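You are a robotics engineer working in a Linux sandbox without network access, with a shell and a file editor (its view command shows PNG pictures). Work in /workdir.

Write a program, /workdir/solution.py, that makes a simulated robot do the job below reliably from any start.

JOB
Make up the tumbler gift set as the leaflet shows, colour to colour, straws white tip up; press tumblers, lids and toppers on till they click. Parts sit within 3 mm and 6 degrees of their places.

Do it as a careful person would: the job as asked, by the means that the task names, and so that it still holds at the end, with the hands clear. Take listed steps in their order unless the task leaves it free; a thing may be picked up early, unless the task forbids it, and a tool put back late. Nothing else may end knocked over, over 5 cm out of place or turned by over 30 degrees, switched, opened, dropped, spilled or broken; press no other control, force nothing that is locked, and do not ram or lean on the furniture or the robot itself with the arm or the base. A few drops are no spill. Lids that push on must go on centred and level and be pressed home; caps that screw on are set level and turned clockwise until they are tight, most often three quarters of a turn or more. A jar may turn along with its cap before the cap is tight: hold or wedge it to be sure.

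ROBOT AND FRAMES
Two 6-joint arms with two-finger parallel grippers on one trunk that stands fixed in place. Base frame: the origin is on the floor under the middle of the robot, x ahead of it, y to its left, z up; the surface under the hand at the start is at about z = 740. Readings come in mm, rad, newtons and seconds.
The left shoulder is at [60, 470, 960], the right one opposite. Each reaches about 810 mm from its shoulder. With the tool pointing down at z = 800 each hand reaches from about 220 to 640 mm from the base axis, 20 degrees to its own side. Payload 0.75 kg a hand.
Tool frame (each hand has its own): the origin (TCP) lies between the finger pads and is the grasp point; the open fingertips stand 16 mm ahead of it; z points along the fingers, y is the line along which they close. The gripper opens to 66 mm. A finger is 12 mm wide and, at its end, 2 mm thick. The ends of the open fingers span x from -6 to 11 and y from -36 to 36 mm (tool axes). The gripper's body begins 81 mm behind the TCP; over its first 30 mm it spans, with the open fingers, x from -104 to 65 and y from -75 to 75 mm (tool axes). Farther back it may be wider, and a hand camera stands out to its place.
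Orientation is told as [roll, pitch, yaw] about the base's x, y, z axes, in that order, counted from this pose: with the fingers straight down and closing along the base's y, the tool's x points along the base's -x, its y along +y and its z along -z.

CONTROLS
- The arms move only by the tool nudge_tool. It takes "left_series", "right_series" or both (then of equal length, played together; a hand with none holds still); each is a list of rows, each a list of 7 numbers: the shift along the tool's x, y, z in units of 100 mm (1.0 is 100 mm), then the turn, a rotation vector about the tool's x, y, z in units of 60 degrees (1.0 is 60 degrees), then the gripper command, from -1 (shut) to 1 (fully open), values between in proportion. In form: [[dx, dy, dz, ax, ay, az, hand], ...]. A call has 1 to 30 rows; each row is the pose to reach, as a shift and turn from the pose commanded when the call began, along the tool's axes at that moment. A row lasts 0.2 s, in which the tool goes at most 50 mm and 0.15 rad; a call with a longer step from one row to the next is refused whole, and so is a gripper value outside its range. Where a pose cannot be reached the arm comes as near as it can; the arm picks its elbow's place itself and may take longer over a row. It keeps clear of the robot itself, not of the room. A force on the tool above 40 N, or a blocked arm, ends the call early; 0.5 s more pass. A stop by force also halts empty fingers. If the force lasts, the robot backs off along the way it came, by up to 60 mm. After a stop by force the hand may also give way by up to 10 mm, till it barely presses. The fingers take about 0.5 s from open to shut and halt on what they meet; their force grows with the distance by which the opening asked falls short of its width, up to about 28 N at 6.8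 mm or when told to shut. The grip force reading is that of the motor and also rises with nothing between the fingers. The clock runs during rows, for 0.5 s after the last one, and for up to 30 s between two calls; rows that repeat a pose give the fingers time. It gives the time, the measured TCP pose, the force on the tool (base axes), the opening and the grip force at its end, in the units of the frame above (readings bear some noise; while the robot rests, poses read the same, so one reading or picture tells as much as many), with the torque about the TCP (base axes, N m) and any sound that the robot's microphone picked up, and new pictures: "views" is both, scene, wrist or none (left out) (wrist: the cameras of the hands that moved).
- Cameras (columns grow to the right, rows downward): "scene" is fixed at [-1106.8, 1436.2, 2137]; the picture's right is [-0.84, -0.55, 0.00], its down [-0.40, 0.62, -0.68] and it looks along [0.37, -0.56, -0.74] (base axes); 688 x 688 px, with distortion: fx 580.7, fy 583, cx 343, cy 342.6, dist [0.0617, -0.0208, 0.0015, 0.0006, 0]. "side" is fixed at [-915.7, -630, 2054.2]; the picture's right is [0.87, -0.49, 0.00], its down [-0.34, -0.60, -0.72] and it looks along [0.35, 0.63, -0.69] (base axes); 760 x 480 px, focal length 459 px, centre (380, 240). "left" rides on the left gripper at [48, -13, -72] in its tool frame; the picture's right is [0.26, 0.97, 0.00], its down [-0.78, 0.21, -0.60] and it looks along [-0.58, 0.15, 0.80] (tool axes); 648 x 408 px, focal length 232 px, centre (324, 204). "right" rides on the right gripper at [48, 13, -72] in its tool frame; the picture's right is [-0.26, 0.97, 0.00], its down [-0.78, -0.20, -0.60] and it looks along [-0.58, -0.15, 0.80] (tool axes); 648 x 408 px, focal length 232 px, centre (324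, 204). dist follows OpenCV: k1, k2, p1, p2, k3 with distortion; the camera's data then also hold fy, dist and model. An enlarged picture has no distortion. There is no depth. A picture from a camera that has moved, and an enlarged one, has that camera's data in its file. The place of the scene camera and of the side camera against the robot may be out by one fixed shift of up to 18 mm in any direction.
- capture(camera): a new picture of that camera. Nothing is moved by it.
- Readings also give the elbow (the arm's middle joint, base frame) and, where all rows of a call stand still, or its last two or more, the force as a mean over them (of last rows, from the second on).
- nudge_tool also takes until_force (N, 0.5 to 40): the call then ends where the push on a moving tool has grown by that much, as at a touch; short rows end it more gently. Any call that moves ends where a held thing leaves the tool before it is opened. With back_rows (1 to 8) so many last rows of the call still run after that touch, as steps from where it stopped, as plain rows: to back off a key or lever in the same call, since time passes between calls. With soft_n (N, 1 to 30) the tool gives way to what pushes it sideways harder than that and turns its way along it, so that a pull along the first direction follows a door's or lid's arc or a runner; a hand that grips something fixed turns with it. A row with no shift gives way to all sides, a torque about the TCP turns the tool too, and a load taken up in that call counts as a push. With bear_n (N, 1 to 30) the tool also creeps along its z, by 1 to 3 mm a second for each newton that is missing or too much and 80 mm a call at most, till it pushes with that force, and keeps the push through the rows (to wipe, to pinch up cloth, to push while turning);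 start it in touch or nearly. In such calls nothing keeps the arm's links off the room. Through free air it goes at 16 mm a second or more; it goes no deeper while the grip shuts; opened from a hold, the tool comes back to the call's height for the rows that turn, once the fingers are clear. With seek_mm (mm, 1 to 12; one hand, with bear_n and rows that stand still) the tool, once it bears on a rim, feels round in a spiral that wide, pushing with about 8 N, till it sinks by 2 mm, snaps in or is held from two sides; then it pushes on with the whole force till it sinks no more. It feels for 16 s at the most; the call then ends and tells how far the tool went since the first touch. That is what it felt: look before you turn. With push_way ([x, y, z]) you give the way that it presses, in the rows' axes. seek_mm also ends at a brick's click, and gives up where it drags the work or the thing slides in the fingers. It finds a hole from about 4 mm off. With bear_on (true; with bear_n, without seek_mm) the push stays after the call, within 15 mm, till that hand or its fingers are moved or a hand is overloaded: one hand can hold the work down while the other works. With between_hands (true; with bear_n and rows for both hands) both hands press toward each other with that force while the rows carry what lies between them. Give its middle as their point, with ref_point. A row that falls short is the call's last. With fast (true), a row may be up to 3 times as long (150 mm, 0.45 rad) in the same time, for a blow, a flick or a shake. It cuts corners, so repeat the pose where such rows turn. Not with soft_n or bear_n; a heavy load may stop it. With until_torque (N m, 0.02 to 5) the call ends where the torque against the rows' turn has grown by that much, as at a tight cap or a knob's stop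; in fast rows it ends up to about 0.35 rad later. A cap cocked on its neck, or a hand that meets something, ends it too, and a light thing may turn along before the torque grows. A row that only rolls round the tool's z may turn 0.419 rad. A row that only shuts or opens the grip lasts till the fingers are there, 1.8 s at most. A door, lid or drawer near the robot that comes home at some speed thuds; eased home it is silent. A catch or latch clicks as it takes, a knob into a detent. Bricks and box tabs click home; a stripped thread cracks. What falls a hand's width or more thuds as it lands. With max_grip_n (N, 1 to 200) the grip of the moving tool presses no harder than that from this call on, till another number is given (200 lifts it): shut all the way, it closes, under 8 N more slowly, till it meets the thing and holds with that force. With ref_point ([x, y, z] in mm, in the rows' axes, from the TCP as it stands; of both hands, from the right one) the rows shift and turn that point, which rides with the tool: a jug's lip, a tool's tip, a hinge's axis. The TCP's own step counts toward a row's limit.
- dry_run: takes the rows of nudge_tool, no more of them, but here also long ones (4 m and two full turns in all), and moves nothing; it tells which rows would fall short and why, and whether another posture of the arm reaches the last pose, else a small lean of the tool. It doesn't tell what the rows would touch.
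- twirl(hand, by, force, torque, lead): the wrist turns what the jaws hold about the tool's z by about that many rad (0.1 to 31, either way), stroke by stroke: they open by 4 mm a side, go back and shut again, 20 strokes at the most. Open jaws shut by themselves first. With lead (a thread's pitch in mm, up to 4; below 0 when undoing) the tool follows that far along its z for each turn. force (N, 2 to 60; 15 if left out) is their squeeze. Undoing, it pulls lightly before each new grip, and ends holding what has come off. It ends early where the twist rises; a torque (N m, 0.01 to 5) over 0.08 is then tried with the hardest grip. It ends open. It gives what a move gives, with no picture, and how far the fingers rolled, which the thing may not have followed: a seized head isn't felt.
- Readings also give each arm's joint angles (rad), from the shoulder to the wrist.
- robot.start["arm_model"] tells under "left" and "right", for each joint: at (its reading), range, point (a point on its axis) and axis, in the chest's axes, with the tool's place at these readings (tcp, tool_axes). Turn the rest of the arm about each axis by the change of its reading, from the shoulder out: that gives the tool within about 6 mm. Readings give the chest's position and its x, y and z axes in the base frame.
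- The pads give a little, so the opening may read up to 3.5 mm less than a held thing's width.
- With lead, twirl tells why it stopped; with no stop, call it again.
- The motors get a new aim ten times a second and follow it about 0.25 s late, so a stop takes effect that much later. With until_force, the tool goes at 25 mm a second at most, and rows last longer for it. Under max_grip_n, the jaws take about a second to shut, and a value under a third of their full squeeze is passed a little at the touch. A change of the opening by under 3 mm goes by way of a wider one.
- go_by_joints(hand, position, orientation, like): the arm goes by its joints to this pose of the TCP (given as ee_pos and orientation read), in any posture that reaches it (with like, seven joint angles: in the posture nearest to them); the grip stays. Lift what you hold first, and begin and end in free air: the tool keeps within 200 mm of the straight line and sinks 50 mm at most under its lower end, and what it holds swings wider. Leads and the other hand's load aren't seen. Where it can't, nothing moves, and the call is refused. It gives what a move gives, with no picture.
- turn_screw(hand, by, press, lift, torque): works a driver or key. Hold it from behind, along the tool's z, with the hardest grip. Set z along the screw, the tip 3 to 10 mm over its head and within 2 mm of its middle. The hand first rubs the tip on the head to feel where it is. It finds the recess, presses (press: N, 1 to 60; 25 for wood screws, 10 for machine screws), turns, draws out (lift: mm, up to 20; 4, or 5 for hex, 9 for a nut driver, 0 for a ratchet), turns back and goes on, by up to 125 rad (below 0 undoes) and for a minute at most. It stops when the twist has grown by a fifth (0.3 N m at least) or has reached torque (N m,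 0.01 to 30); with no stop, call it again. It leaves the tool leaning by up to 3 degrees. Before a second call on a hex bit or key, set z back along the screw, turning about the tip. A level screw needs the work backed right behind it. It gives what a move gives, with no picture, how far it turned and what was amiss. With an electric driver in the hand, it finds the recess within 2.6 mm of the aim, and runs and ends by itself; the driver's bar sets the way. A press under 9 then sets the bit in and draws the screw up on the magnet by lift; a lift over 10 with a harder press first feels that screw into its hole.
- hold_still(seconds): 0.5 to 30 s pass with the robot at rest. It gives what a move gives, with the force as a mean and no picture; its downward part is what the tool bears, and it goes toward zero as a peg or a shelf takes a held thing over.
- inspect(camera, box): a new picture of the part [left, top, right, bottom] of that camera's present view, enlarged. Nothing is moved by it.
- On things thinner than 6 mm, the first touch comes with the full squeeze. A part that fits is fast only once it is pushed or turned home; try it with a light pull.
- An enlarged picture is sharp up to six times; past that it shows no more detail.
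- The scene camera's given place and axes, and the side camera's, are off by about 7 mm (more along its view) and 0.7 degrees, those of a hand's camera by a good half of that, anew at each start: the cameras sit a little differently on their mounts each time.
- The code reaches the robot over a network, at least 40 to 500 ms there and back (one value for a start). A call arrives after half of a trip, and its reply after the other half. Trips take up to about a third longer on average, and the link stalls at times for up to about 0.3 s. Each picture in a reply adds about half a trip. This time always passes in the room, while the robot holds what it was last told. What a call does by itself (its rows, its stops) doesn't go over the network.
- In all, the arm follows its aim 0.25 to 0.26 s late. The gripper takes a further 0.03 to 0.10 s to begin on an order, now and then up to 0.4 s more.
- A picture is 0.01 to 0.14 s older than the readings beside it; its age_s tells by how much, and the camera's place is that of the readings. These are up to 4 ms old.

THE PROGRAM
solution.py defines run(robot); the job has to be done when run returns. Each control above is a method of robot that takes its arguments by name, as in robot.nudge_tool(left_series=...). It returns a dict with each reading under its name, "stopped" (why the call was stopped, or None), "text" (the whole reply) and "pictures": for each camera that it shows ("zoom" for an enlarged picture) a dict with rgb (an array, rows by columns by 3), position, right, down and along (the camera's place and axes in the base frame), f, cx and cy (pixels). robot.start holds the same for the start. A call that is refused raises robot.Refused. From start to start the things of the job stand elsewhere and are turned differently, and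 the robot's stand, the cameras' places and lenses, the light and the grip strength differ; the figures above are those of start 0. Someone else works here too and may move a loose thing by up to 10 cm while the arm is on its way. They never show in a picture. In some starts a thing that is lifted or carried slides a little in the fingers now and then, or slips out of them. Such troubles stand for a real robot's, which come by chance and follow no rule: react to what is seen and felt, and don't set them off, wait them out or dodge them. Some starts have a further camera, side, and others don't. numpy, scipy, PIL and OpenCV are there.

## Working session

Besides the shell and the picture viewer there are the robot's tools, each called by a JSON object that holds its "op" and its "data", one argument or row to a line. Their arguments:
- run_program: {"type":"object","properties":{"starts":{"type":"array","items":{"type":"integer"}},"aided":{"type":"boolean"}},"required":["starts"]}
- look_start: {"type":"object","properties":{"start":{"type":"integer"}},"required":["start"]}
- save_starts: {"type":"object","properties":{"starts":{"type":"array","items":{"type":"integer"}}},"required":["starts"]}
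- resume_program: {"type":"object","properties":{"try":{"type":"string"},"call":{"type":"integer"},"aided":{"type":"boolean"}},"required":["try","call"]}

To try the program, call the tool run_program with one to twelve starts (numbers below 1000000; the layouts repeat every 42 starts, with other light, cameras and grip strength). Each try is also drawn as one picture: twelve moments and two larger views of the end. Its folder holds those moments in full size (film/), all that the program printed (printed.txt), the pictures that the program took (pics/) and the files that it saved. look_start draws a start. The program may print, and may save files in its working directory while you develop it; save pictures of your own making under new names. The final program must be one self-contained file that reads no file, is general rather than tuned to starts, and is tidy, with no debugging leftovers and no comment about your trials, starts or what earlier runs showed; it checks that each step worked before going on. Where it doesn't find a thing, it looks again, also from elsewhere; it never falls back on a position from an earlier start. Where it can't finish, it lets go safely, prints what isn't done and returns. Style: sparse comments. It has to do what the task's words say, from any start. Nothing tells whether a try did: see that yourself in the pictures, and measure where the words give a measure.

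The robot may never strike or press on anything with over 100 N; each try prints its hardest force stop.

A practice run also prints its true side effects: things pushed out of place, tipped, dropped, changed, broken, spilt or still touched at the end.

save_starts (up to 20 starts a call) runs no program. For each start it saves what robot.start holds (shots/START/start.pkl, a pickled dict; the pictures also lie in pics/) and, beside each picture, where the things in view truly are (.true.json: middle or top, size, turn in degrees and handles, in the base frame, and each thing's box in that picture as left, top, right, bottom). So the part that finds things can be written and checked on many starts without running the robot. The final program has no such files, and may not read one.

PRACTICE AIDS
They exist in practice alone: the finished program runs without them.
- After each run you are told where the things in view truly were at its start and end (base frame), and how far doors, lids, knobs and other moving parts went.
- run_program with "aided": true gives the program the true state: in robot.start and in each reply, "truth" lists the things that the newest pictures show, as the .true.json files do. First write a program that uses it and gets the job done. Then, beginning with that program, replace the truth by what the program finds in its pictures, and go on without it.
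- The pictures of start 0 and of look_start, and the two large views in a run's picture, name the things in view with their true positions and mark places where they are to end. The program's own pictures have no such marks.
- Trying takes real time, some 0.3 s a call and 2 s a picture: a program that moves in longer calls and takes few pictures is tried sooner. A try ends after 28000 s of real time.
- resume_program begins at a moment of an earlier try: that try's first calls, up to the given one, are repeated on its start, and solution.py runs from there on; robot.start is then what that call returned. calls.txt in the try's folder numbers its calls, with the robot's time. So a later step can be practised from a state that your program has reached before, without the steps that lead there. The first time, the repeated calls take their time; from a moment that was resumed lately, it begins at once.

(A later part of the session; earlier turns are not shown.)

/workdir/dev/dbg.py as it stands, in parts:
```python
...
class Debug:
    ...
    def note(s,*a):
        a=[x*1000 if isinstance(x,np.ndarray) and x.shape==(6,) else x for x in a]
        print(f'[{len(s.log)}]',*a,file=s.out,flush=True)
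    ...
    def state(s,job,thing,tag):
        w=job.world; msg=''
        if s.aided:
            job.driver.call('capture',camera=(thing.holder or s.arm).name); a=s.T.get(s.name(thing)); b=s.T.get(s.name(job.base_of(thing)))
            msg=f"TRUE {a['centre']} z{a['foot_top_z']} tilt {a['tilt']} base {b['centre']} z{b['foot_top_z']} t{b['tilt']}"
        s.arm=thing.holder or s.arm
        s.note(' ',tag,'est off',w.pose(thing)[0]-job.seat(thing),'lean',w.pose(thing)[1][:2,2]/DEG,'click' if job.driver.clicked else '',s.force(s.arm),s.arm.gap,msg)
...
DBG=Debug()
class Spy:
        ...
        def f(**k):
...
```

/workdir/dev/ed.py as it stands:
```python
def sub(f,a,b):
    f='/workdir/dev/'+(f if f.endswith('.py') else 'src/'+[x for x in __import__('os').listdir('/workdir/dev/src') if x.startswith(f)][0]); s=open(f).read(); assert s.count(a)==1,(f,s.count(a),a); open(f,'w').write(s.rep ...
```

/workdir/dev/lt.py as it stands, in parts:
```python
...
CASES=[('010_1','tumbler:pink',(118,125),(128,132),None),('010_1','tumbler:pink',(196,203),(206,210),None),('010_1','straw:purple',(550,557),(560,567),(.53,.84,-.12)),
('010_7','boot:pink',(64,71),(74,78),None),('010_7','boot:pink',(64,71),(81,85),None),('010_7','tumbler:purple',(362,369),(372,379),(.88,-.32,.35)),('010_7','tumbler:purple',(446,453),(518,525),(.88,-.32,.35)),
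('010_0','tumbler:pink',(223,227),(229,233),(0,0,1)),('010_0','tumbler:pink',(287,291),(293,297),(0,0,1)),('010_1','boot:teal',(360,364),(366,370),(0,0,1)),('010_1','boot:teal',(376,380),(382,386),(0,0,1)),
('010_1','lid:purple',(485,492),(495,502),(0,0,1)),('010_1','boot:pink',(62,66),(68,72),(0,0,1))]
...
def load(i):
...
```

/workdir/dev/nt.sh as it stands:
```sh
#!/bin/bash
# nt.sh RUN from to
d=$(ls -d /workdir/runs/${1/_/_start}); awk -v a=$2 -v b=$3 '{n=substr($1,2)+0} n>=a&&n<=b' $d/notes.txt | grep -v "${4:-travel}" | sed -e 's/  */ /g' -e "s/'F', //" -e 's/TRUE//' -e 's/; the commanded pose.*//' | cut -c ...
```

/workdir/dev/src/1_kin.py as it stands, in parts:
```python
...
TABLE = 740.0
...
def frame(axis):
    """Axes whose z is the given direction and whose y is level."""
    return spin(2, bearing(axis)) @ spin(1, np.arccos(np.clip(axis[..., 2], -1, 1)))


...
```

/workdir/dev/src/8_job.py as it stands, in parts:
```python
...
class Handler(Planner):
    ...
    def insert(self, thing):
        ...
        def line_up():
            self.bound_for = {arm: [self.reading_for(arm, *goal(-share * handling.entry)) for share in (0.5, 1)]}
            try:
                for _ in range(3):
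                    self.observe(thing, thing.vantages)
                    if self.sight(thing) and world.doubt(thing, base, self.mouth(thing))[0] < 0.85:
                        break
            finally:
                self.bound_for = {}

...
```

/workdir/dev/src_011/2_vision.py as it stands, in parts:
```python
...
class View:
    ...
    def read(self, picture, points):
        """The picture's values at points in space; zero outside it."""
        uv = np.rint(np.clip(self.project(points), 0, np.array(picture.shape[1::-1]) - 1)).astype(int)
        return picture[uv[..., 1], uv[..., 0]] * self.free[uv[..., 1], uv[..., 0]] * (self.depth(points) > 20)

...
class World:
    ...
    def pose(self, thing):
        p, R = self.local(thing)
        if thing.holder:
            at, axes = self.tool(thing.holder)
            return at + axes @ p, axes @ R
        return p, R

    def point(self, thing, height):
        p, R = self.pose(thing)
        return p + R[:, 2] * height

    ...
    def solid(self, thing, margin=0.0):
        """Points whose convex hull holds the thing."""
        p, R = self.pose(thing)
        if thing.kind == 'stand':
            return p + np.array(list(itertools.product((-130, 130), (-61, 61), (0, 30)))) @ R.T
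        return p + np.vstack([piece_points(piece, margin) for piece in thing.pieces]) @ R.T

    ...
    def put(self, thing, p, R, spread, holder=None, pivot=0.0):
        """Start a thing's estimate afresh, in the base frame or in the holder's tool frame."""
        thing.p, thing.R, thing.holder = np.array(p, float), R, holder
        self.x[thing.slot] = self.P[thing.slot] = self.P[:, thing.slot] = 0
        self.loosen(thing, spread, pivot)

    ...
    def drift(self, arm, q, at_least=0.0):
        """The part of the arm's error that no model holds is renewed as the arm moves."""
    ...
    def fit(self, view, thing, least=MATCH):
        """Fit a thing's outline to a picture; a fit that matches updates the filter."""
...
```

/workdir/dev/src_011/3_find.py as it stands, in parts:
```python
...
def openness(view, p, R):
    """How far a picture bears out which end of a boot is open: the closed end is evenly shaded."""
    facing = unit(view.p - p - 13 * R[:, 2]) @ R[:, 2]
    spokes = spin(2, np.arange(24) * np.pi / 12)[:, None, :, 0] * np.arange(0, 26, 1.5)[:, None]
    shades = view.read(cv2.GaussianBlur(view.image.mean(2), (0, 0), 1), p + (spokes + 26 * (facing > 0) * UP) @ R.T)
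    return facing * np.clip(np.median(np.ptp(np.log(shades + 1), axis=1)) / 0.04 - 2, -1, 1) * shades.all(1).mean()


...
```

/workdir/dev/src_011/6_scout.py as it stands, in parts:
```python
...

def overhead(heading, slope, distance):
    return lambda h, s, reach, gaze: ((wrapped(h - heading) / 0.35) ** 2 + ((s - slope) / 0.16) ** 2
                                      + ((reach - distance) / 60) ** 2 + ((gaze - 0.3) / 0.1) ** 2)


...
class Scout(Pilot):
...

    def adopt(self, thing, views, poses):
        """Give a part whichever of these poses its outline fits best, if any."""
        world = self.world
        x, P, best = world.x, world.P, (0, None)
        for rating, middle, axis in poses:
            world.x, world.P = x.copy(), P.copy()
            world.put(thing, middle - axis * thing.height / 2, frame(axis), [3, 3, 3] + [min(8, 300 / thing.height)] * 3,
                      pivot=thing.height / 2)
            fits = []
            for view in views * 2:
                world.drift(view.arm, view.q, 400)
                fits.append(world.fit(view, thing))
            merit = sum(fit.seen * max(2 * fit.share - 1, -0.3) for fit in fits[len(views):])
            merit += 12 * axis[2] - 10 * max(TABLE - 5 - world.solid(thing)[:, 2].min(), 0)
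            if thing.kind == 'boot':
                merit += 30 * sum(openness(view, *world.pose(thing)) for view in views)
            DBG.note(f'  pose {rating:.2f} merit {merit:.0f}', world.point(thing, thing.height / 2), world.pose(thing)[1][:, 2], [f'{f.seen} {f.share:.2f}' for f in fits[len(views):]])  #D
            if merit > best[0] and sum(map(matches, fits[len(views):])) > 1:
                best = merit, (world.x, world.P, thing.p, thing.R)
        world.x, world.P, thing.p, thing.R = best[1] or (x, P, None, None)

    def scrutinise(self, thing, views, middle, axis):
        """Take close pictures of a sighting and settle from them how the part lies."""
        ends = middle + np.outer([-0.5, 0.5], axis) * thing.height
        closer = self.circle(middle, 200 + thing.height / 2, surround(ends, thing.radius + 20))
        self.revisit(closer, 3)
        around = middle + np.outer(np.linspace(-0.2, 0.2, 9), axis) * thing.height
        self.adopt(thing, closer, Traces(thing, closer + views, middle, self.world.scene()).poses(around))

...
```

```bash
cd /workdir; export OMP_NUM_THREADS=1 OPENBLAS_NUM_THREADS=1; cat >> dev/cases.py <<'E'
CASES+=[('012_3','tumbler:purple',(250,257),(258,264),(0,1,.07)),('012_3','straw:purple',(753,760),(762,770),(-.99,.11,0)),('012_6','lid:purple',(391,398),(399,406),(.27,.87,.41)),('012_8','straw:teal',(483,490),(491,499),(.64,.76,0))]
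E
cat > /tmp/e.py <<'E'
exec(open('/workdir/dev/ed.py').read())
import re
s=open('/workdir/dev/src/6_scout.py').read()
a=s.index('    def adopt(self'); b=s.index('    def scrutinise')
s=s[:a]+'''    def audition(self, thing, views, middle, axis):
        """Fit a part to pictures from one starting pose; return the merit and the filter's state."""
        world, fits = self.world, []
        before = world.x, world.P
        world.x, world.P = world.x.copy(), world.P.copy()
        world.put(thing, middle - axis * thing.height / 2, frame(axis), [3, 3, 3] + [min(8, 300 / thing.height)] * 3,
                  pivot=thing.height / 2)
        for view in views * 2:
            world.drift(view.arm, view.q, 400)
            fits = fits[1 - len(views):] + [world.fit(view, thing)]
        merit = sum(fit.seen * max(2 * fit.share - 1, -0.3) for fit in fits)
        merit += 12 * axis[2] - 10 * max(TABLE - 5 - world.solid(thing)[:, 2].min(), 0)
        if thing.kind == 'boot':
            merit += 30 * sum(openness(view, *world.pose(thing)) for view in views)
        DBG.note(f'  pose merit {merit:.0f}', world.point(thing, thing.height / 2), world.pose(thing)[1][:, 2], [f'{f.seen} {f.share:.2f}' for f in fits])  #D
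        result = Audition(merit * (sum(map(matches, fits)) > 1), world.point(thing, thing.height / 2),
                          world.pose(thing)[1][:, 2], (world.x, world.P, thing.p, thing.R))
        (world.x, world.P), thing.p = before, None
        return result

    def adopt(self, thing, views, poses):
        """Give a part whichever of these poses its outline fits best, if any; a lying one is also tried end for end."""
        trials = [self.audition(thing, views, middle, axis) for _, middle, axis in poses]
        best = max(trials, key=lambda trial: trial.merit)
        if best.merit > 0 and best.axis[2] < 0.9:
            best = max(best, self.audition(thing, views, best.middle, -best.axis), key=lambda trial: trial.merit)
        if best.merit > 0:
            self.world.x, self.world.P, thing.p, thing.R = best.state

'''+s[b:]
s=s.replace('''

def overhead(''','''
Audition = namedtuple('Audition', 'merit middle axis state')


def overhead(''',1)
s=s.replace("fits = fits[1 - len(views):] + [world.fit(view, thing)]\n","fits.append(world.fit(view, thing))\n        fits = fits[len(views):]\n")
open('/workdir/dev/src/6_scout.py','w').write(s)
E
python3 /tmp/e.py; cd dev; python3 lt.py v 52 | cut -c1-200
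```

```text
CASE 52 012_3 tumbler:purple TRUE [489.0, 393.0, 775.0] tilt 86 (0, 1, 0.07)[0]   sightings 0.70 [490.  401.3 768.5] [-0.1 -1.  -0. ] 0.38 [757.1 603.8 804.1] [ 1.   0.1 -0.1] 0.05 [476.6 155.1 917.8]
   S [[1.0, 8.0, -7.0], [268.0, 211.0, 29.0]][0]   pose merit 321 [486.4 396.5 773.7] [0.  1.  0.1] ['214 0.88', '145 0.81', '128 0.77']
[0]   pose merit 62 [486.9 394.4 772.2] [ 0.  -1.  -0.1] ['121 0.71', '135 0.53', '230 0.50']
[0]   pose merit 207 [486.1 396.  774.7] [ 0.  -1.  -0.1] ['122 0.78', '136 0.86', '230 0.59']
   -> [-2.6  3.5 -1.3] [0.  1.  0.1] tilt 86 t 9
```

View /workdir/pics/m.png

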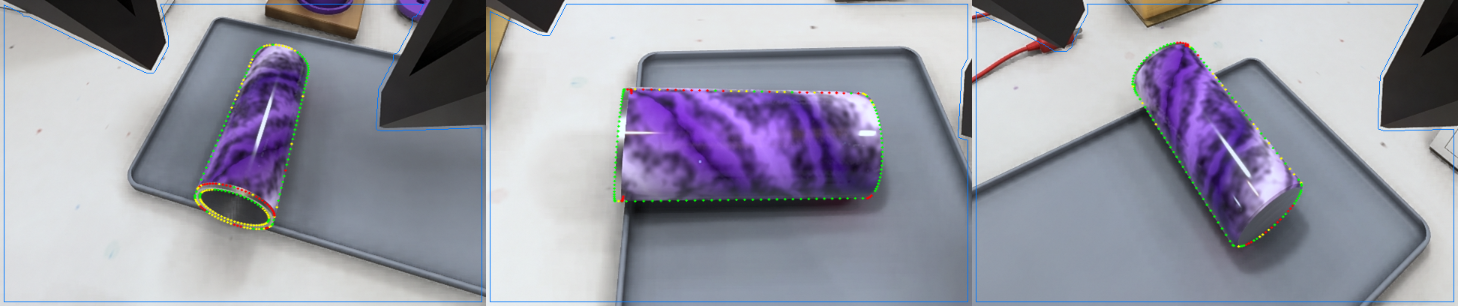

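```bash
cd /workdir; export OMP_NUM_THREADS=1 OPENBLAS_NUM_THREADS=1; cat > /tmp/e.py <<'E'
exec(open('/workdir/dev/ed.py').read())
sub('6','''        trials = [self.audition(thing, views, middle, axis) for _, middle, axis in poses]
        best = max(trials, key=lambda trial: trial.merit)
        if best.merit > 0 and best.axis[2] < 0.9:
            best = max(best, self.audition(thing, views, best.middle, -best.axis), key=lambda trial: trial.merit)
''','''        trials = [self.audition(thing, views, middle, axis) for _, middle, axis in poses]
        for _ in range(3):
            best = max(trials, key=lambda trial: trial.merit)
            if best.merit > 0 and best.axis[2] < 0.9:
                trials += [self.audition(thing, views, best.middle, way * best.axis) for way in (1, -1)]
''')
sub('6','for _ in range(3):\n            best = max(trials','for again in (True, True, False):\n            best = max(trials')
sub('6','if best.merit > 0 and best.axis[2] < 0.9','if again and best.merit > 0 and best.axis[2] < 0.9')
E
python3 /tmp/e.py; cd dev; (python3 lt.py q $(seq 0 27) > /tmp/l1.txt &  python3 lt.py q $(seq 28 55) > /tmp/l2.txt; wait); cat /tmp/l1.txt /tmp/l2.txt | sed -e 's/  */ /g' -e 's/ S \[.*\]\] / /' | cut -c6-150
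```

```text
0 010_1 tumbler:pink TRUE [543.0, 342.0, 796.0] tilt 90 -> [-0.5 -2.9 -0.7] [0.1 1. 0. ] tilt 90 t 15
1 010_1 tumbler:pink TRUE [543.0, 342.0, 796.0] tilt 90 -> [-2.1 -2.9 -0.6] [0.1 1. 0. ] tilt 90 t 13
2 010_1 straw:purple TRUE [408.0, 53.0, 755.0] tilt 97 (0.53, 0.84, -0.12) -> [-4.2 -3.6 0.4] [ 0.5 0.8 -0.1] tilt 98 t 12
3 010_7 boot:pink TRUE [396.0, 307.0, 774.0] tilt 52 -> [-1.3 -2.3 -0. ] [-0.7 -0.3 0.6] tilt 52 t 12
4 010_7 boot:pink TRUE [396.0, 307.0, 774.0] tilt 52 -> NOT FOUND
5 010_7 tumbler:purple TRUE [468.0, 217.0, 790.0] tilt 70 (0.88, -0.32, 0.35) -> [-0.9 -3.5 -0.1] [ 0.9 -0.3 0.4] tilt 69 t 15
6 010_7 tumbler:purple TRUE [468.0, 217.0, 790.0] tilt 70 (0.88, -0.32, 0.35) -> [-0.9 -3.6 -0.1] [ 0.9 -0.3 0.4] tilt 69 t 13
7 010_0 tumbler:pink TRUE [618.0, 534.0, 805.0] tilt 0 (0, 0, 1) -> [-6.2 0.9 0.3] [-0. -0. 1.] tilt 0 t 10
8 010_0 tumbler:pink TRUE [618.0, 534.0, 805.0] tilt 0 (0, 0, 1) -> [-6.8 0.8 -0.1] [-0. -0. 1.] tilt 0 t 10
9 010_1 boot:teal TRUE [535.0, 394.0, 757.0] tilt 0 (0, 0, 1) -> [-1.2 -3.7 -0. ] [ 0. -0. 1.] tilt 0 t 6
10 010_1 boot:teal TRUE [564.0, 396.0, 757.0] tilt 0 (0, 0, 1) -> [-1.2 -3.8 0.1] [ 0. -0. 1.] tilt 0 t 5
11 010_1 lid:purple TRUE [320.0, 147.0, 749.0] tilt 0 (0, 0, 1) -> [-3. -3.3 0.1] [0. 0. 1.] tilt 0 t 5
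12 010_1 boot:pink TRUE [439.0, 462.0, 757.0] tilt 0 (0, 0, 1) -> [ 0.1 -2.8 0.1] [ 0. -0. 1.] tilt 0 t 6
13 011_2 boot:purple TRUE [923.0, -466.0, 753.0] tilt 0 -> NOT FOUND
14 011_2 tumbler:purple TRUE [457.0, 324.0, 771.0] tilt 90 -> [ 9. -3.1 -2.5] [-0. 1. -0.] tilt 90 t 12
15 011_2 lid:purple TRUE [231.0, -352.0, 749.0] tilt 0 -> NOT FOUND
16 011_2 straw:purple TRUE [345.0, -132.0, 756.0] tilt 85 -> [ 2.9 -3. 0.2] [0.3 0.9 0.1] tilt 85 t 11
17 011_2 topper:purple TRUE [393.0, -134.0, 756.0] tilt 98 -> [ 2.4 -5.3 0. ] [-0. -1. -0.2] tilt 99 t 14
18 011_2 lid:pink TRUE [269.0, -407.0, 749.0] tilt 0 -> [-0.2 -2.6 1. ] [-0. -0. 1.] tilt 0 t 4
19 011_2 boot:pink TRUE [448.0, 232.0, 779.0] tilt 61 -> [ 7. -3.2 -1.2] [ 0.4 -0.8 0.5] tilt 62 t 6
20 011_2 topper:pink TRUE [429.0, -222.0, 755.0] tilt 75 -> NOT FOUND
21 011_2 straw:pink TRUE [339.0, -339.0, 774.0] tilt 98 -> [-0.1 -4.4 0.5] [-0.6 -0.8 -0.1] tilt 98 t 9
22 011_2 tumbler:pink TRUE [382.0, 386.0, 778.0] tilt 83 -> [ 9.6 -1.9 -3.2] [0.3 0.9 0.1] tilt 84 t 14
23 011_2 topper:teal TRUE [396.0, -573.0, 751.0] tilt 75 -> [-1.5 -5.2 -0.4] [-0.1 -1. 0.3] tilt 75 t 9
24 011_2 tumbler:teal TRUE [386.0, 245.0, 796.0] tilt 90 -> [ 6.6 -2.8 -0.9] [-0.3 -1. 0. ] tilt 90 t 15
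25 011_5 tumbler:teal TRUE [398.0, 318.0, 783.0] tilt 74 -> [ 1.7 -1.8 -1.3] [1. 0. 0.3] tilt 73 t 13
26 011_5 topper:teal TRUE [454.0, 20.0, 758.0] tilt 60 -> [-0.9 -1.9 -0.5] [-0.4 0.7 0.5] tilt 59 t 11
27 011_5 lid:teal TRUE [332.0, -46.0, 753.0] tilt 0 -> [-0.9 -1.6 -0.8] [ 0. -0. 1.] tilt 0 t 6
28 011_5 boot:teal TRUE [347.0, 212.0, 753.0] tilt 180 -> [ 1. -1.5 -1.6] [ 0. 0. -1.] tilt 180 t 9
29 011_5 boot:purple TRUE [383.0, 48.0, 762.0] tilt 20 -> [ 0. -1.5 -1.2] [0. 0.3 0.9] tilt 20 t 10
30 011_5 tumbler:purple TRUE [456.0, 442.0, 771.0] tilt 90 -> [ 1.2 -3. -0.3] [ 0. -1. -0.] tilt 90 t 12
31 011_5 topper:pink TRUE [330.0, 84.0, 752.0] tilt 0 -> NOT FOUND
32 011_5 lid:pink TRUE [425.0, -182.0, 749.0] tilt 0 -> [-2.2 -2.4 -0.7] [ 0. -0. 1.] tilt 0 t 5
33 011_12 tumbler:teal TRUE [338.0, 466.0, 776.0] tilt 95 -> [ 1.6 0.3 -0.7] [-0.3 -1. -0.1] tilt 95 t 12
34 011_12 lid:teal TRUE [348.0, -121.0, 753.0] tilt 0 -> [ 8. 1.2 -2.3] [ 0. -0. 1.] tilt 0 t 6
35 011_12 boot:teal TRUE [396.0, 256.0, 753.0] tilt 180 -> [ 5.5 1.7 -1.5] [ 0. 0. -1.] tilt 180 t 6
36 011_12 lid:purple TRUE [323.0, -427.0, 749.0] tilt 180 -> NOT FOUND
37 011_12 tumbler:purple TRUE [388.0, 82.0, 767.0] tilt 90 -> [ 7. 1.6 -1.9] [-0.6 -0.8 -0. ] tilt 90 t 19
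38 011_12 topper:purple TRUE [320.0, 87.0, 752.0] tilt 180 -> NOT FOUND
39 011_12 boot:purple TRUE [372.0, 198.0, 753.0] tilt 0 -> [ 5.2 1.8 -0.4] [-0. -0. 1.] tilt 0 t 8
40 011_12 tumbler:pink TRUE [175.0, 112.0, 105.0] tilt 51 -> NOT FOUND
41 011_12 boot:pink TRUE [446.0, 414.0, 757.0] tilt 0 -> [2.9 2.8 1.7] [-0. -0. 1.] tilt 0 t 5
42 011_17 tumbler:pink TRUE [682.0, 353.0, 767.0] tilt 90 -> [ 2.7 -9.1 -1.6] [ 1. 0. -0.] tilt 90 t 14
43 011_17 boot:pink TRUE [452.0, 315.0, 757.0] tilt 0 -> [ 1.4 -5.4 -0.4] [0. 0. 1.] tilt 0 t 5
44 011_17 topper:pink TRUE [401.0, 283.0, 756.0] tilt 98 -> NOT FOUND
45 011_17 lid:pink TRUE [383.0, -274.0, 751.0] tilt 6 -> [-8.4 -5.4 0.6] [ 0. -0.1 1. ] tilt 6 t 6
46 011_17 lid:purple TRUE [384.0, -203.0, 753.0] tilt 0 -> [-7.1 -4.8 0.2] [0. 0. 1.] tilt 0 t 6
47 011_17 tumbler:purple TRUE [420.0, 499.0, 805.0] tilt 0 -> [ 3.8 -5.7 -0.2] [ 0. -0. 1.] tilt 0 t 9
48 011_17 boot:purple TRUE [332.0, 302.0, 757.0] tilt 0 -> [ 1.8 -4.6 -0.2] [ 0. -0. 1.] tilt 0 t 5
49 011_17 lid:teal TRUE [445.0, -104.0, 753.0] tilt 0 -> [-5. -6.6 -0.5] [ 0. -0. 1.] tilt 0 t 6
50 011_17 topper:teal TRUE [381.0, -9.0, 752.0] tilt 0 -> [-3.8 -4.4 1.6] [-0. 0. 1.] tilt 0 t 9
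51 011_17 tumbler:teal TRUE [361.0, 188.0, 805.0] tilt 0 -> [-0.2 -5.2 -0.8] [-0. -0. 1.] tilt 0 t 13
52 012_3 tumbler:purple TRUE [489.0, 393.0, 775.0] tilt 86 (0, 1, 0.07) -> [-2.8 3.5 -1. ] [-0. 1. 0.1] tilt 86 t 12
53 012_3 straw:purple TRUE [309.0, 131.0, 744.0] tilt 90 (-0.99, 0.11, 0) -> [ 0.1 2.5 -0.9] [-1. 0.1 -0. ] tilt 90 t 9Traceback (most recent call last):
  File "/workdir/dev/lt.py", line 22, in <module>
    s,t,V,C,a=load(i); w=s.world; print('CASE',i,*CASES[i][:2],'TRUE',a['centre'],'tilt',a['tilt'],CASES[i][4] or '',end=''); t0=time.time()
              ~~~~^^^
  File "/workdir/dev/lt.py", line 16, in load
    w,_,_=r.at(wide[0]); s=scout(w); t=s.parts[kind,col]; s.first_views=V0; s.first_scene=[(w.things[w0.things.index(a)],b,c) for a,b,c in sc]
          ~~~~^^^^^^^^^
  File "<string>", line 18, in at
KeyError: 391
```

```bash
cd /workdir; dev/nt.sh 012_3 586 735 "travel\|retry" | cut -c1-190
```

```text
[586] left est off [-0. 0.1 -0.1] lean [-0.6 0.1] click ([4.6, -3.0, 0.7], 0.1) 66.4  [458.0, 208.0, 897.0] z[888.0, 906.0] tilt 0 base [458.0, 208.0, 831.0] z[766.0, 896.0] t0
[586] home? purple lid aside 0.2 high -0.1 lean 0.6 True [-0.1 0.1 8.9]
[586] pink straw: right cost 2.3 tilt 40 yaw 70 h 153 axis z 1.00 None None
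[589] look r f440 pink straw 67 1.00 1
[591] look r f407 pink straw 81 1.00 1
[591] servo [-2.1 -0.1 -0.7]
[593] look r f381 pink straw 86 0.85 1
[593] servo [-0. -0.9 -0.8]
[594] gap 6.4 ([2.1, 1.1, -0.2], 33.3)
[596] look r f232 pink straw 35 1.00 0
[596] held cost 0.9 tilt 40 h 152 None None None
[598] look r f232 pink lid 0 0.00 0 !! | pink straw 33 1.00 0
[598] observe cost 3.0 doubt 5.7 at -138
[600] look r f525 pink lid 0 0.00 0 !! | pink straw 43 0.98 0
[601] look l f808 pink lid 79 0.99 1 | pink straw 35 1.00 1
[603] look r f507 pink lid 0 0.00 0 !! | pink straw 42 1.00 0
[604] look l f927 pink lid 77 1.00 0 | pink straw 26 1.00 5
[605] servo [ 2.4 -0.3 -1.6]
[606] servo [ 1.1 -0.3 -1.9]
[607] servo [-0.4 0.3 0.5]
[608] above est off [ -1. 0.2 132. ] lean [0.2 0. ] ([-8.9, -10.4, -6.6], 33.5) 6.3  [452.0, 37.0, 993.0] z[910.0, 1075.0] tilt 1 base [451.0, 36.0, 897.0] z[888.0, 906.0] t0
[610] in est off [ 1. 0.5 127.1] lean [-0.2 -0.1] ([-6.5, -7.4, -3.7], 33.0) 6.3  [453.0, 37.0, 988.0] z[905.0, 1070.0] tilt 0 base [451.0, 36.0, 897.0] z[888.0, 906.0] t0
[612] look r f232 pink lid 0 0.00 0 !! | pink straw 32 0.97 0
[614] look r f508 pink lid 0 0.00 0 !! | pink straw 44 1.00 0
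[615] look l f904 pink lid 78 0.99 0 | pink straw 26 0.96 0
[616] servo [ 0.4 0.2 -2. ]
[617] servo [ 0.1 1. -1.5]
[618] servo [ 3.3 -1.1 1.5]
[619] servo [-1.3 0.4 -1.2]
[621] above est off [ 1.1 3.1 133. ] lean [-0.3 -0.4] ([2.0, 5.4, 1.4], 32.7) 6.3  [452.0, 37.0, 992.0] z[910.0, 1075.0] tilt 1 base [451.0, 36.0, 897.0] z[888.0, 906.0] t0
[623] in est off [ 2.2 -0.7 127.1] lean [-0.4 -0.3] ([-7.8, -11.1, -4.5], 32.9) 6.3  [453.0, 34.0, 987.0] z[905.0, 1070.0] tilt 1 base [451.0, 36.0, 897.0] z[888.0, 906.0] t0
[625] look r f232 pink lid 0 0.00 0 !! | pink straw 32 1.00 0
[625] observe cost 5.5 doubt 3.6 at -137
[627] look r f516 pink lid 0 0.00 0 !! | pink straw 42 1.00 0
[628] look l f859 pink lid 78 0.99 0 | pink straw 31 1.00 1
[630] look r f506 pink lid 0 0.00 0 !! | pink straw 43 1.00 0
[631] look l f892 pink lid 77 0.99 1 | pink straw 27 1.00 0
[632] servo [ 1.9 0.1 -1.2]
[633] servo [-0.2 0.3 -0.2]
[634] above est off [ -0.3 -0.2 131.3] lean [0. 0.2] ([-8.2, -11.2, -6.3], 33.4) 6.3  [452.0, 36.0, 992.0] z[910.0, 1075.0] tilt 1 base [451.0, 36.0, 897.0] z[888.0, 906.0] t0
[636] in est off [ 1.5 0.8 126. ] lean [-0.3 -0.5] ([5.2, 7.4, 5.8], 33.3) 6.3  [453.0, 36.0, 987.0] z[904.0, 1069.0] tilt 1 base [452.0, 37.0, 897.0] z[888.0, 907.0] t0
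[636] MISHAP pink straw: the pink straw does not go in
[638] held cost 1.0 tilt 40 h 152 None None None
[641] look r f232 pink lid 0 0.00 0 !! | pink straw 33 1.00 0
[641] observe cost 6.1 doubt 5.2 at -138
[643] look r f522 pink lid 0 0.00 0 !! | pink straw 43 1.00 0
[644] look l f815 pink lid 78 0.99 1 | pink straw 35 1.00 0
[646] look r f511 pink lid 0 0.00 0 !! | pink straw 42 0.98 0
[647] look l f936 pink lid 77 0.97 1 | pink straw 25 1.00 6
[648] servo [2.2 0.3 1.4]
[649] servo [ 0.7 -0.4 2.6]
[650] servo [-0.7 -0.3 -4.1]
[651] servo [-0. -0.4 0.7]
[652] above est off [ -0.2 -0.2 132.2] lean [ 0.1 -0.1] ([-5.8, -7.5, -5.0], 32.9) 6.3  [452.0, 37.0, 993.0] z[911.0, 1076.0] tilt 1 base [451.0, 36.0, 897.0] z[888.0, 906.0] t0
[654] in est off [ 1. 1.6 127.1] lean [-0.2 -0.5] ([0.6, 1.7, 1.9], 32.9) 6.3  [453.0, 38.0, 988.0] z[905.0, 1070.0] tilt 1 base [451.0, 38.0, 898.0] z[888.0, 907.0] t1
[656] look r f232 pink lid 0 0.00 0 !! | pink straw 33 0.94 0
[658] look r f516 pink lid 0 0.00 0 !! | pink straw 43 0.95 0
[659] look l f918 pink lid 77 0.99 1 | pink straw 26 0.96 1
[660] servo [1.4 0.9 0.5]
[661] servo [-1.1 0.3 1.5]
[662] servo [-0.3 -0. -3.6]
[663] servo [-0.3 0.6 -1.2]
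[664] above est off [ -0.5 0.5 130.3] lean [0.1 0. ] ([-5.0, -7.6, -5.4], 33.5) 6.3  [451.0, 36.0, 991.0] z[909.0, 1074.0] tilt 0 base [451.0, 36.0, 897.0] z[888.0, 906.0] t0
[666] in est off [ 0.1 -1.3 123.6] lean [-0.1 0. ] ([-7.3, -9.6, -5.4], 33.1) 6.3  [452.0, 34.0, 984.0] z[902.0, 1067.0] tilt 0 base [451.0, 36.0, 897.0] z[888.0, 907.0] t0
[668] down est off [ 1.1 -0.5 -0.2] lean [-0.3 -0.2] ([1.4, 0.6, -1.2], 33.1) 6.8  [451.0, 35.0, 861.0] z[778.0, 943.0] tilt 0 base [451.0, 36.0, 897.0] z[888.0, 906.0] t0
[671] look r f432 pink lid 46 0.96 2 | pink straw 55 0.96 0
[672] look l f1086 pink lid 79 0.99 0 | pink straw 56 0.68 1
[673] left est off [ 1.1 -1.3 0.3] lean [-0.4 0.4] ([-2.4, -2.4, -0.6], 0.1) 23.9  [451.0, 36.0, 861.0] z[778.0, 943.0] tilt 0 base [451.0, 36.0, 897.0] z[888.0, 906.0] t0
[673] home? pink straw aside 0.5 high 0.3 lean 0.6 False [ 0.5 -0.8 82.7]
[673] teal straw: right cost 5.9 tilt 60 yaw -60 h 153 axis z 1.00 None None
[676] look r f331 teal straw 53 0.74 3
[678] look r f340 teal straw 63 0.76 1
[678] servo [-2.6 -1.2 -4. ]
[680] look r f347 teal straw 83 0.89 2
[680] servo [-1.4 -3.7 -4.5]
[681] servo [-0.9 -1.8 -0.6]
[683] gap 6.9 ([3.0, 2.2, -0.3], 33.3)
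[685] look r f232 teal straw 25 0.96 0
[685] held cost 4.3 tilt 60 h 152 None None None
[688] look r f232 teal lid 0 0.00 0 !! | teal straw 24 0.96 0
[688] observe cost 3.2 doubt 5.5 at -147
[690] look r f282 teal lid 0 0.00 0 !! | teal straw 26 1.00 0
[691] look l f829 teal lid 79 0.99 1 | teal straw 35 0.97 3
[691] observe cost 4.9 doubt 1.1 at 119
[693] look r f289 teal lid 0 0.00 0 !! | teal straw 10 0.90 0
[694] look l f661 teal lid 78 0.97 2 | teal straw 34 1.00 2
[696] look r f297 teal lid 0 0.00 0 !! | teal straw 13 0.92 0
[697] look l f762 teal lid 76 0.99 0 | teal straw 24 1.00 0
[698] servo [ 1.6 -0.7 3.7]
[699] servo [ 0.8 -0.5 -4.8]
[700] servo [ 0.3 -0.6 1.1]
[701] above est off [ 0.3 -0.2 132.6] lean [ 0. -0.1] ([-5.5, -13.1, -4.9], 32.9) 6.9  [455.0, 121.0, 994.0] z[911.0, 1076.0] tilt 0 base [454.0, 121.0, 897.0] z[888.0, 906.0] t0
[703] in est off [ -0.1 1.4 126. ] lean [-0.1 -0.3] ([1.2, 2.7, 0.6], 33.3) 6.9  [455.0, 122.0, 987.0] z[904.0, 1069.0] tilt 1 base [454.0, 122.0, 897.0] z[888.0, 906.0] t0
[705] look r f232 teal lid 0 0.00 0 !! | teal straw 9 1.00 0
[707] look r f295 teal lid 0 0.00 0 !! | teal straw 10 1.00 0
[708] look l f756 teal lid 77 0.97 0 | teal straw 24 1.00 0
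[709] servo [-0.6 0.9 1.2]
[710] servo [0.3 0.4 1.8]
[711] above est off [ 0.8 1.1 133.3] lean [-0.2 -0.3] ([3.8, 7.7, 0.8], 33.4) 6.9  [455.0, 122.0, 994.0] z[911.0, 1076.0] tilt 0 base [454.0, 121.0, 897.0] z[888.0, 906.0] t0
[713] in est off [ 0.2 2.1 126.3] lean [-0.3 -0.5] ([5.0, 8.0, 2.9], 33.1) 6.9  [454.0, 122.0, 987.0] z[904.0, 1070.0] tilt 1 base [454.0, 122.0, 897.0] z[888.0, 906.0] t0
[715] look r f232 teal lid 0 0.00 0 !! | teal straw 9 1.00 0
[715] observe cost 5.5 doubt 4.0 at -144
[718] look r f297 teal lid 0 0.00 0 !! | teal straw 29 0.90 0
[719] look l f873 teal lid 78 0.95 0 | teal straw 27 0.96 0
[721] look r f300 teal lid 0 0.00 0 !! | teal straw 27 0.93 0
[722] look l f894 teal lid 78 0.92 0 | teal straw 27 0.89 0
[723] servo [0.5 0.4 3.2]
[724] servo [-0.8 0.6 1.1]
[725] servo [-0.9 0.5 0.2]
[726] above est off [ -1.1 0.5 131.7] lean [ 0.1 -0. ] ([-3.1, -4.1, -2.1], 33.4) 6.9  [454.0, 122.0, 992.0] z[910.0, 1075.0] tilt 0 base [454.0, 122.0, 897.0] z[888.0, 906.0] t0
[728] in est off [ 0.7 0.2 123.2] lean [-0.1 -0.1] ([4.4, 8.8, 1.7], 32.9) 6.9  [456.0, 121.0, 984.0] z[901.0, 1066.0] tilt 0 base [455.0, 122.0, 897.0] z[888.0, 906.0] t0
[730] down est off [-0.9 -0. 0.3] lean [ 0. -0.2] ([1.5, 2.3, 0.9], 33.5) 6.9  [454.0, 122.0, 861.0] z[779.0, 944.0] tilt 0 base [454.0, 122.0, 897.0] z[888.0, 906.0] t0
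[733] look r f340 teal lid 21 1.00 1 | teal straw 52 0.62 0
[734] look l f1080 teal lid 80 0.93 1 | teal straw 56 0.79 1
[735] left est off [1.1 0.2 0.5] lean [-0.7 0.1] ([2.9, 7.3, 1.3], 0.1) 23.9  [454.0, 122.0, 861.0] z[778.0, 943.0] tilt 0 base [454.0, 122.0, 897.0] z[888.0, 906.0] t0
[735] home? teal straw aside 0.6 high 0.5 lean 0.7 False [ 0.1 0.3 83. ]
[735] purple straw: left cost 5.4 tilt 60 yaw -50 h 153 axis z 1.00 None None
```

```bash
cd /workdir; export OMP_NUM_THREADS=1 OPENBLAS_NUM_THREADS=1; ls dev; cat > /tmp/a.py <<'E'
import pickle,numpy as np,sys
np.set_printoptions(linewidth=220,suppress=True,precision=1)
D=pickle.load(open(f'/workdir/runs/{sys.argv[1]}/log.pkl','rb'))
for s in D['servos']:
    if int(sys.argv[2])<=s['n']<=int(sys.argv[3]) and s['side']==int(sys.argv[4]):
        print(s['n'],'want',(s['path'][-1]-s['before'])*1000,'miss',(s['q']-s['path'][-1])*1000,'half',(s['trim'][1]-s['trim'][0])*500,'mid',s['trim'].mean(0)*1000,len(s['path']),'' if s['free'] else 'contact')
E
python3 /tmp/a.py 012_start3 586 670 1 | sed 's/  */ /g'
```

```text
004_start3.poses
004_start8.poses
ba0.py
base.py
bench.py
br.py
bsum.py
build.sh
cal.py
cases.py
crop.py
d1.py
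d2.py
d3.py
d4.py
dbg.py
e2.py
e3.py
e4.py
ed.py
fake.py
fakeall.sh
fing0.py
fing1.py
fk2.py
lib.py
loc.py
lt.py
m1.py
m2.py
modes.py
mont.py
nt.sh
old5.py
ov0.py
raw.py
rep.py
s1.py
s2.py
s3.py
s4.py
shape.py
sm.py
src
src_009
src_010
src_011
st.py
sv.py
t1.py
t2.py
t3.py
t4.py
t5.py
t6.py
t7.py
tr.py
tt.py
v1.py
vis0.py
588 want [-554.6 -600.1 1158.3 540.4 -416.1 -847.5] miss [-0.6 -5.2 9.7 -5.7 -4.6 9.2] half [ 2. -0.2 3.1 3.8 1.4 5.4] mid [-3.2 2.3 5.5 0.9 -9.2 -4.3] 10 
590 want [ 4.8 53.2 31.3 74.7 -64. -99.5] miss [ 4.3 -6.2 6.2 -10.3 -4. 15.5] half [ 2. -0.7 2.6 4.3 1.1 5.9] mid [-3.1 2.9 4.8 1.6 -8.6 -5. ] 5 
592 want [ -4.6 50.5 23.3 81.9 -41.7 -108.2] miss [ 2.2 -3. 3.9 -5.1 -10.1 11.4] half [ 1.6 -0.1 2.1 4.8 0.7 6.4] mid [-3.6 3.6 4.1 2.2 -8.2 -5.7] 6 
595 want [ -0. -88.2 -68.3 -142.5 102.8 184.8] miss [-0.1 -3.2 6. -5.3 -3.8 10.1] half [1.8 0.1 1.7 5.3 0.2 6.9] mid [-3.9 3.9 3.7 2.8 -7.5 -6.4] 9 contact
597 want [ 566.2 499.5 -1247. -818.1 389.9 1416.4] miss [ -6.2 19.7 -28.2 1.5 12.6 -8.4] half [1.8 0.1 1.7 5.3 0.2 6.9] mid [-3.9 3.9 3.7 2.8 -7.5 -6.4] 25 
602 want [ 10.3 -24.4 91.9 -4.6 -74.3 10.9] miss [ 1. 19.6 -25.6 -1.3 11.2 -0.6] half [ 1.3 -0.4 1.2 5.1 -0.3 6.4] mid [-3.2 3.2 4.4 2.7 -8.2 -5.7] 5 
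605 want [ -0.8 -22.4 49.9 -0.6 -35.5 2.1] miss [ -3.2 8.4 -10.7 0.1 5.5 2. ] half [1.2 0.1 1.7 5. 0.2 6.4] mid [-3.3 2.6 5.1 2.8 -8.9 -5.6] 2 
606 want [ 3.2 -8.4 10.7 -0.1 -5.5 -2. ] miss [-0.7 6.2 -6.6 -2.9 5.8 -7.1] half [0.9 0.6 2.3 5. 0.7 6.3] mid [-2.9 1.9 5.7 2.8 -9.5 -5.9] 2 
607 want [ 0.7 -6.2 6.6 2.9 -5.8 7.1] miss [-0.8 3.7 -9.7 5.9 9. -4.6] half [1. 1.1 2.8 5. 1.2 5.8] mid [ -2.8 1.2 6.4 2.8 -10.2 -5.2] 2 
609 want [ 0.8 -10.5 51.6 -6.7 -44.2 6.2] miss [ -0.5 1.1 -15.3 1.4 10. -5.5] half [1.1 1.4 3.3 4.5 1.7 6.2] mid [ -2.7 0.7 7.1 2.1 -10.9 -4.7] 5 contact
611 want [ 0.5 18.9 -91.8 0.5 77.2 1.6] miss [ 0.5 10. -11.1 5.5 4.3 -0.5] half [1.1 1.4 3.3 4.5 1.7 6.2] mid [ -2.7 0.7 7.1 2.1 -10.9 -4.7] 5 contact
613 want [ -0.8 -13.6 39.1 -3.4 -23.1 1.1] miss [ -1.6 7.9 -10.3 -5.5 -0.1 4.6] half [1.1 1.4 3.3 4.5 1.7 6.2] mid [ -2.7 0.7 7.1 2.1 -10.9 -4.7] 3 
616 want [ 2.1 -19. 50.4 2.7 -32.9 -2.7] miss [ 0.2 4.9 -3.4 -1.6 2.6 -2.5] half [0.9 2. 3.8 4.1 1.7 5.8] mid [ -2.6 0.1 7.8 2.8 -10.9 -5.2] 3 
617 want [-0.2 -4.9 3.4 1.6 -2.6 2.5] miss [ 0.5 5.2 -4.8 1. 1.4 5.9] half [0.9 2.4 4.1 4.2 1.9 5.6] mid [ -2.6 -0.5 8.2 2.9 -11.2 -4.9] 2 
618 want [-0.5 -5.2 4.8 -1. -1.4 -5.9] miss [-4.5 3.2 -8.7 -2.1 1.2 -7.1] half [0.9 2.8 4.5 4.1 2. 5.1] mid [ -2.6 -1.1 8.8 2.8 -11.3 -5.6] 2 
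619 want [ 4.5 -3.2 8.7 2.1 -1.2 7.1] miss [ 1.9 -0.1 2.6 0.1 1.2 3.6] half [0.5 3.1 5. 3.9 2.1 4.6] mid [ -2.1 -1.5 9.4 3.1 -11.5 -4.9] 2 
620 want [-1.9 0.1 -2.6 -0.1 -1.2 -3.6] miss [ 0.4 2.2 -4.9 3.2 -6.1 -3.9] half [0.3 3.1 4.8 3.9 2.2 4.3] mid [ -2.3 -1.5 9.2 3.1 -11.6 -5.3] 2 
622 want [ -0.4 -8.9 46.6 -4. -29. 5.5] miss [-2.3 -7.9 1.9 -2.2 -2.6 0.9] half [0.4 3.1 4.4 3.9 1.7 3.9] mid [ -2.3 -1.5 9.7 3.1 -10.9 -4.8] 6 contact
624 want [ 2.3 27.7 -108.6 4.1 89.6 -4.7] miss [ -1.4 9.5 -12.2 -2.1 5.8 -2. ] half [0.4 3.1 4.4 3.9 1.7 3.9] mid [ -2.3 -1.5 9.7 3.1 -10.9 -4.8] 5 contact
629 want [ 1.9 -13. 42.9 -1.1 -33.6 4. ] miss [-1. 5.9 -8.9 -4.3 -1.4 -0.5] half [0.4 3.1 4.4 3.9 1.7 3.9] mid [ -2.3 -1.5 9.7 3.1 -10.9 -4.8] 3 
632 want [ 1.1 -11.3 36. 3.8 -19.6 1.9] miss [ -1.1 7.9 -10.3 -3.7 4.6 2.4] half [0.5 3.6 4.9 3.6 1.6 4. ] mid [ -2.2 -2.1 10.4 3.6 -10.7 -4.8] 3 
633 want [ 1.1 -7.9 10.3 3.7 -4.6 -2.4] miss [-0.2 3.2 -6. 2.6 5.6 -6.4] half [0.6 4.1 5.4 3.9 2. 3.8] mid [ -2.1 -2.8 11.1 4. -11.3 -5.1] 2 
635 want [ 0.2 -10.1 48.3 -3.5 -40.9 8. ] miss [-0.9 -7.9 6.5 -2.1 -9.2 4.8] half [0.6 4.4 5.9 3.7 2.4 3.3] mid [ -2.1 -3.2 11.8 3.7 -11.9 -4.4] 5 contact
638 want [ 1.2 19.9 -129.6 1.7 109.8 -3.9] miss [ -0. 11.3 -12.9 5. 2.5 -2.1] half [0.6 4.4 5.9 3.7 2.4 3.3] mid [ -2.1 -3.2 11.8 3.7 -11.9 -4.4] 6 contact
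640 want [ -0.2 13.7 -35.7 -1.8 32.6 -4.7] miss [-0.5 6. -9.1 -7.1 8. 1.8] half [0.6 4.4 5.9 3.7 2.4 3.3] mid [ -2.1 -3.2 11.8 3.7 -11.9 -4.4] 3 
645 want [ 1.6 -39.2 130.1 2.6 -98.4 3.6] miss [-1.4 3.3 -7.4 4.1 1.1 0.8] half [0.6 3.9 5.4 3.1 1.9 3.4] mid [ -2.1 -3.9 12.5 4.4 -12.6 -4.6] 5 
648 want [ 1.6 -9. 36.9 -5.7 -29.9 0.5] miss [-1.2 4.3 -9.4 -4.2 -0.2 2.6] half [0.7 4.1 5.9 2.8 2. 3.3] mid [ -1.9 -4.3 13.2 3.9 -12.7 -4.7] 3 
649 want [ 1.2 -4.3 9.4 4.2 0.2 -2.6] miss [-0.4 -2.7 -1.4 -2.6 -1.4 0.1] half [0.8 4.5 6.4 2.4 2. 3.1] mid [ -1.8 -4.8 13.9 4.4 -12.7 -5. ] 2 
650 want [ 0.4 2.7 1.4 2.6 1.4 -0.1] miss [ 0. -0.1 10.9 1.6 -4. 1.1] half [0.8 4.3 6.5 2.7 2. 3.1] mid [ -1.7 -4.4 14. 4.7 -12.7 -5. ] 2 
651 want [ -0. 0.1 -10.9 -1.6 4. -1.1] miss [-1. -1.3 -0.1 2.5 1.2 -0.9] half [0.8 4.3 6. 2.5 2.4 3.1] mid [ -1.7 -4.4 13.3 4.5 -12.2 -5. ] 2 
653 want [ 1. -5.2 41.5 -3.4 -36. 2.7] miss [-0.4 -2.9 -6.3 1. -0. 1. ] half [0.8 4.3 6. 2.7 2.3 3. ] mid [ -1.7 -4.4 13.3 4.2 -12.4 -4.9] 5 contact
655 want [ 0.4 22. -99.2 1.2 86.4 -5.2] miss [ 0. 4. -2. 4.8 -4.6 -6.8] half [0.8 4.3 6. 2.7 2.3 3. ] mid [ -1.7 -4.4 13.3 4.2 -12.4 -4.9] 5 contact
657 want [-0.9 -3.3 20.9 -1.1 -4.3 6. ] miss [-2. -3.3 -1.1 3. 0.6 -0. ] half [0.8 4.3 6. 2.7 2.3 3. ] mid [ -1.7 -4.4 13.3 4.2 -12.4 -4.9] 3 
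660 want [ 2.8 -17.6 59.8 -8.6 -48.9 3.6] miss [-0.9 5. -8.5 -0.2 0. -0.6] half [0.7 4. 6.1 3. 2.3 3. ] mid [ -1.5 -4. 13.5 3.9 -12.5 -4.9] 4 
661 want [ 0.9 -5. 8.5 0.2 -0. 0.6] miss [ 1.3 -1.3 -2.9 1. 4.1 3.3] half [0.8 4.4 6.6 3. 2.3 3.1] mid [ -1.4 -4.6 14.2 3.9 -12.5 -4.8] 2 
662 want [-1.3 1.3 2.9 -1. -4.1 -3.3] miss [ 0.1 5.3 -1.2 1. 5.4 -1.1] half [0.6 4.3 6.8 3. 2.3 2.8] mid [ -1.5 -4.5 14.5 3.9 -12.5 -5.2] 2 
663 want [-0.1 -5.3 1.2 -1. -5.4 1.1] miss [ 0.7 2.4 -0.9 0.8 0.1 -0. ] half [0.7 3.9 6.9 3.1 2.8 2.7] mid [ -1.6 -5.1 14.6 3.8 -13.1 -5.1] 2 
665 want [ -0.7 -8.5 41.5 -1.7 -34.6 1.8] miss [ 0.1 -5.2 5.4 -3.8 -0.6 2.5] half [0.7 4.1 7. 3.1 2.8 2.7] mid [ -1.6 -5.3 14.7 3.7 -13.1 -5.1] 4 contact
667 want [ -0.1 47.3 339.6 -17.2 -385.8 26.7] miss [ 0.1 -6.1 9.1 -8.9 -8.3 9.6] half [0.7 4.1 7. 3.1 2.8 2.7] mid [ -1.6 -5.3 14.7 3.7 -13.1 -5.1] 17 contact
670 want [ -0. -36.3 -88.6 10. 124.5 -12.5] miss [ 1.8 -4.9 -0.5 -2. 0.8 5.1] half [0.7 4.1 7. 3.1 2.8 2.7] mid [ -1.6 -5.3 14.7 3.7 -13.1 -5.1] 8 contact
```

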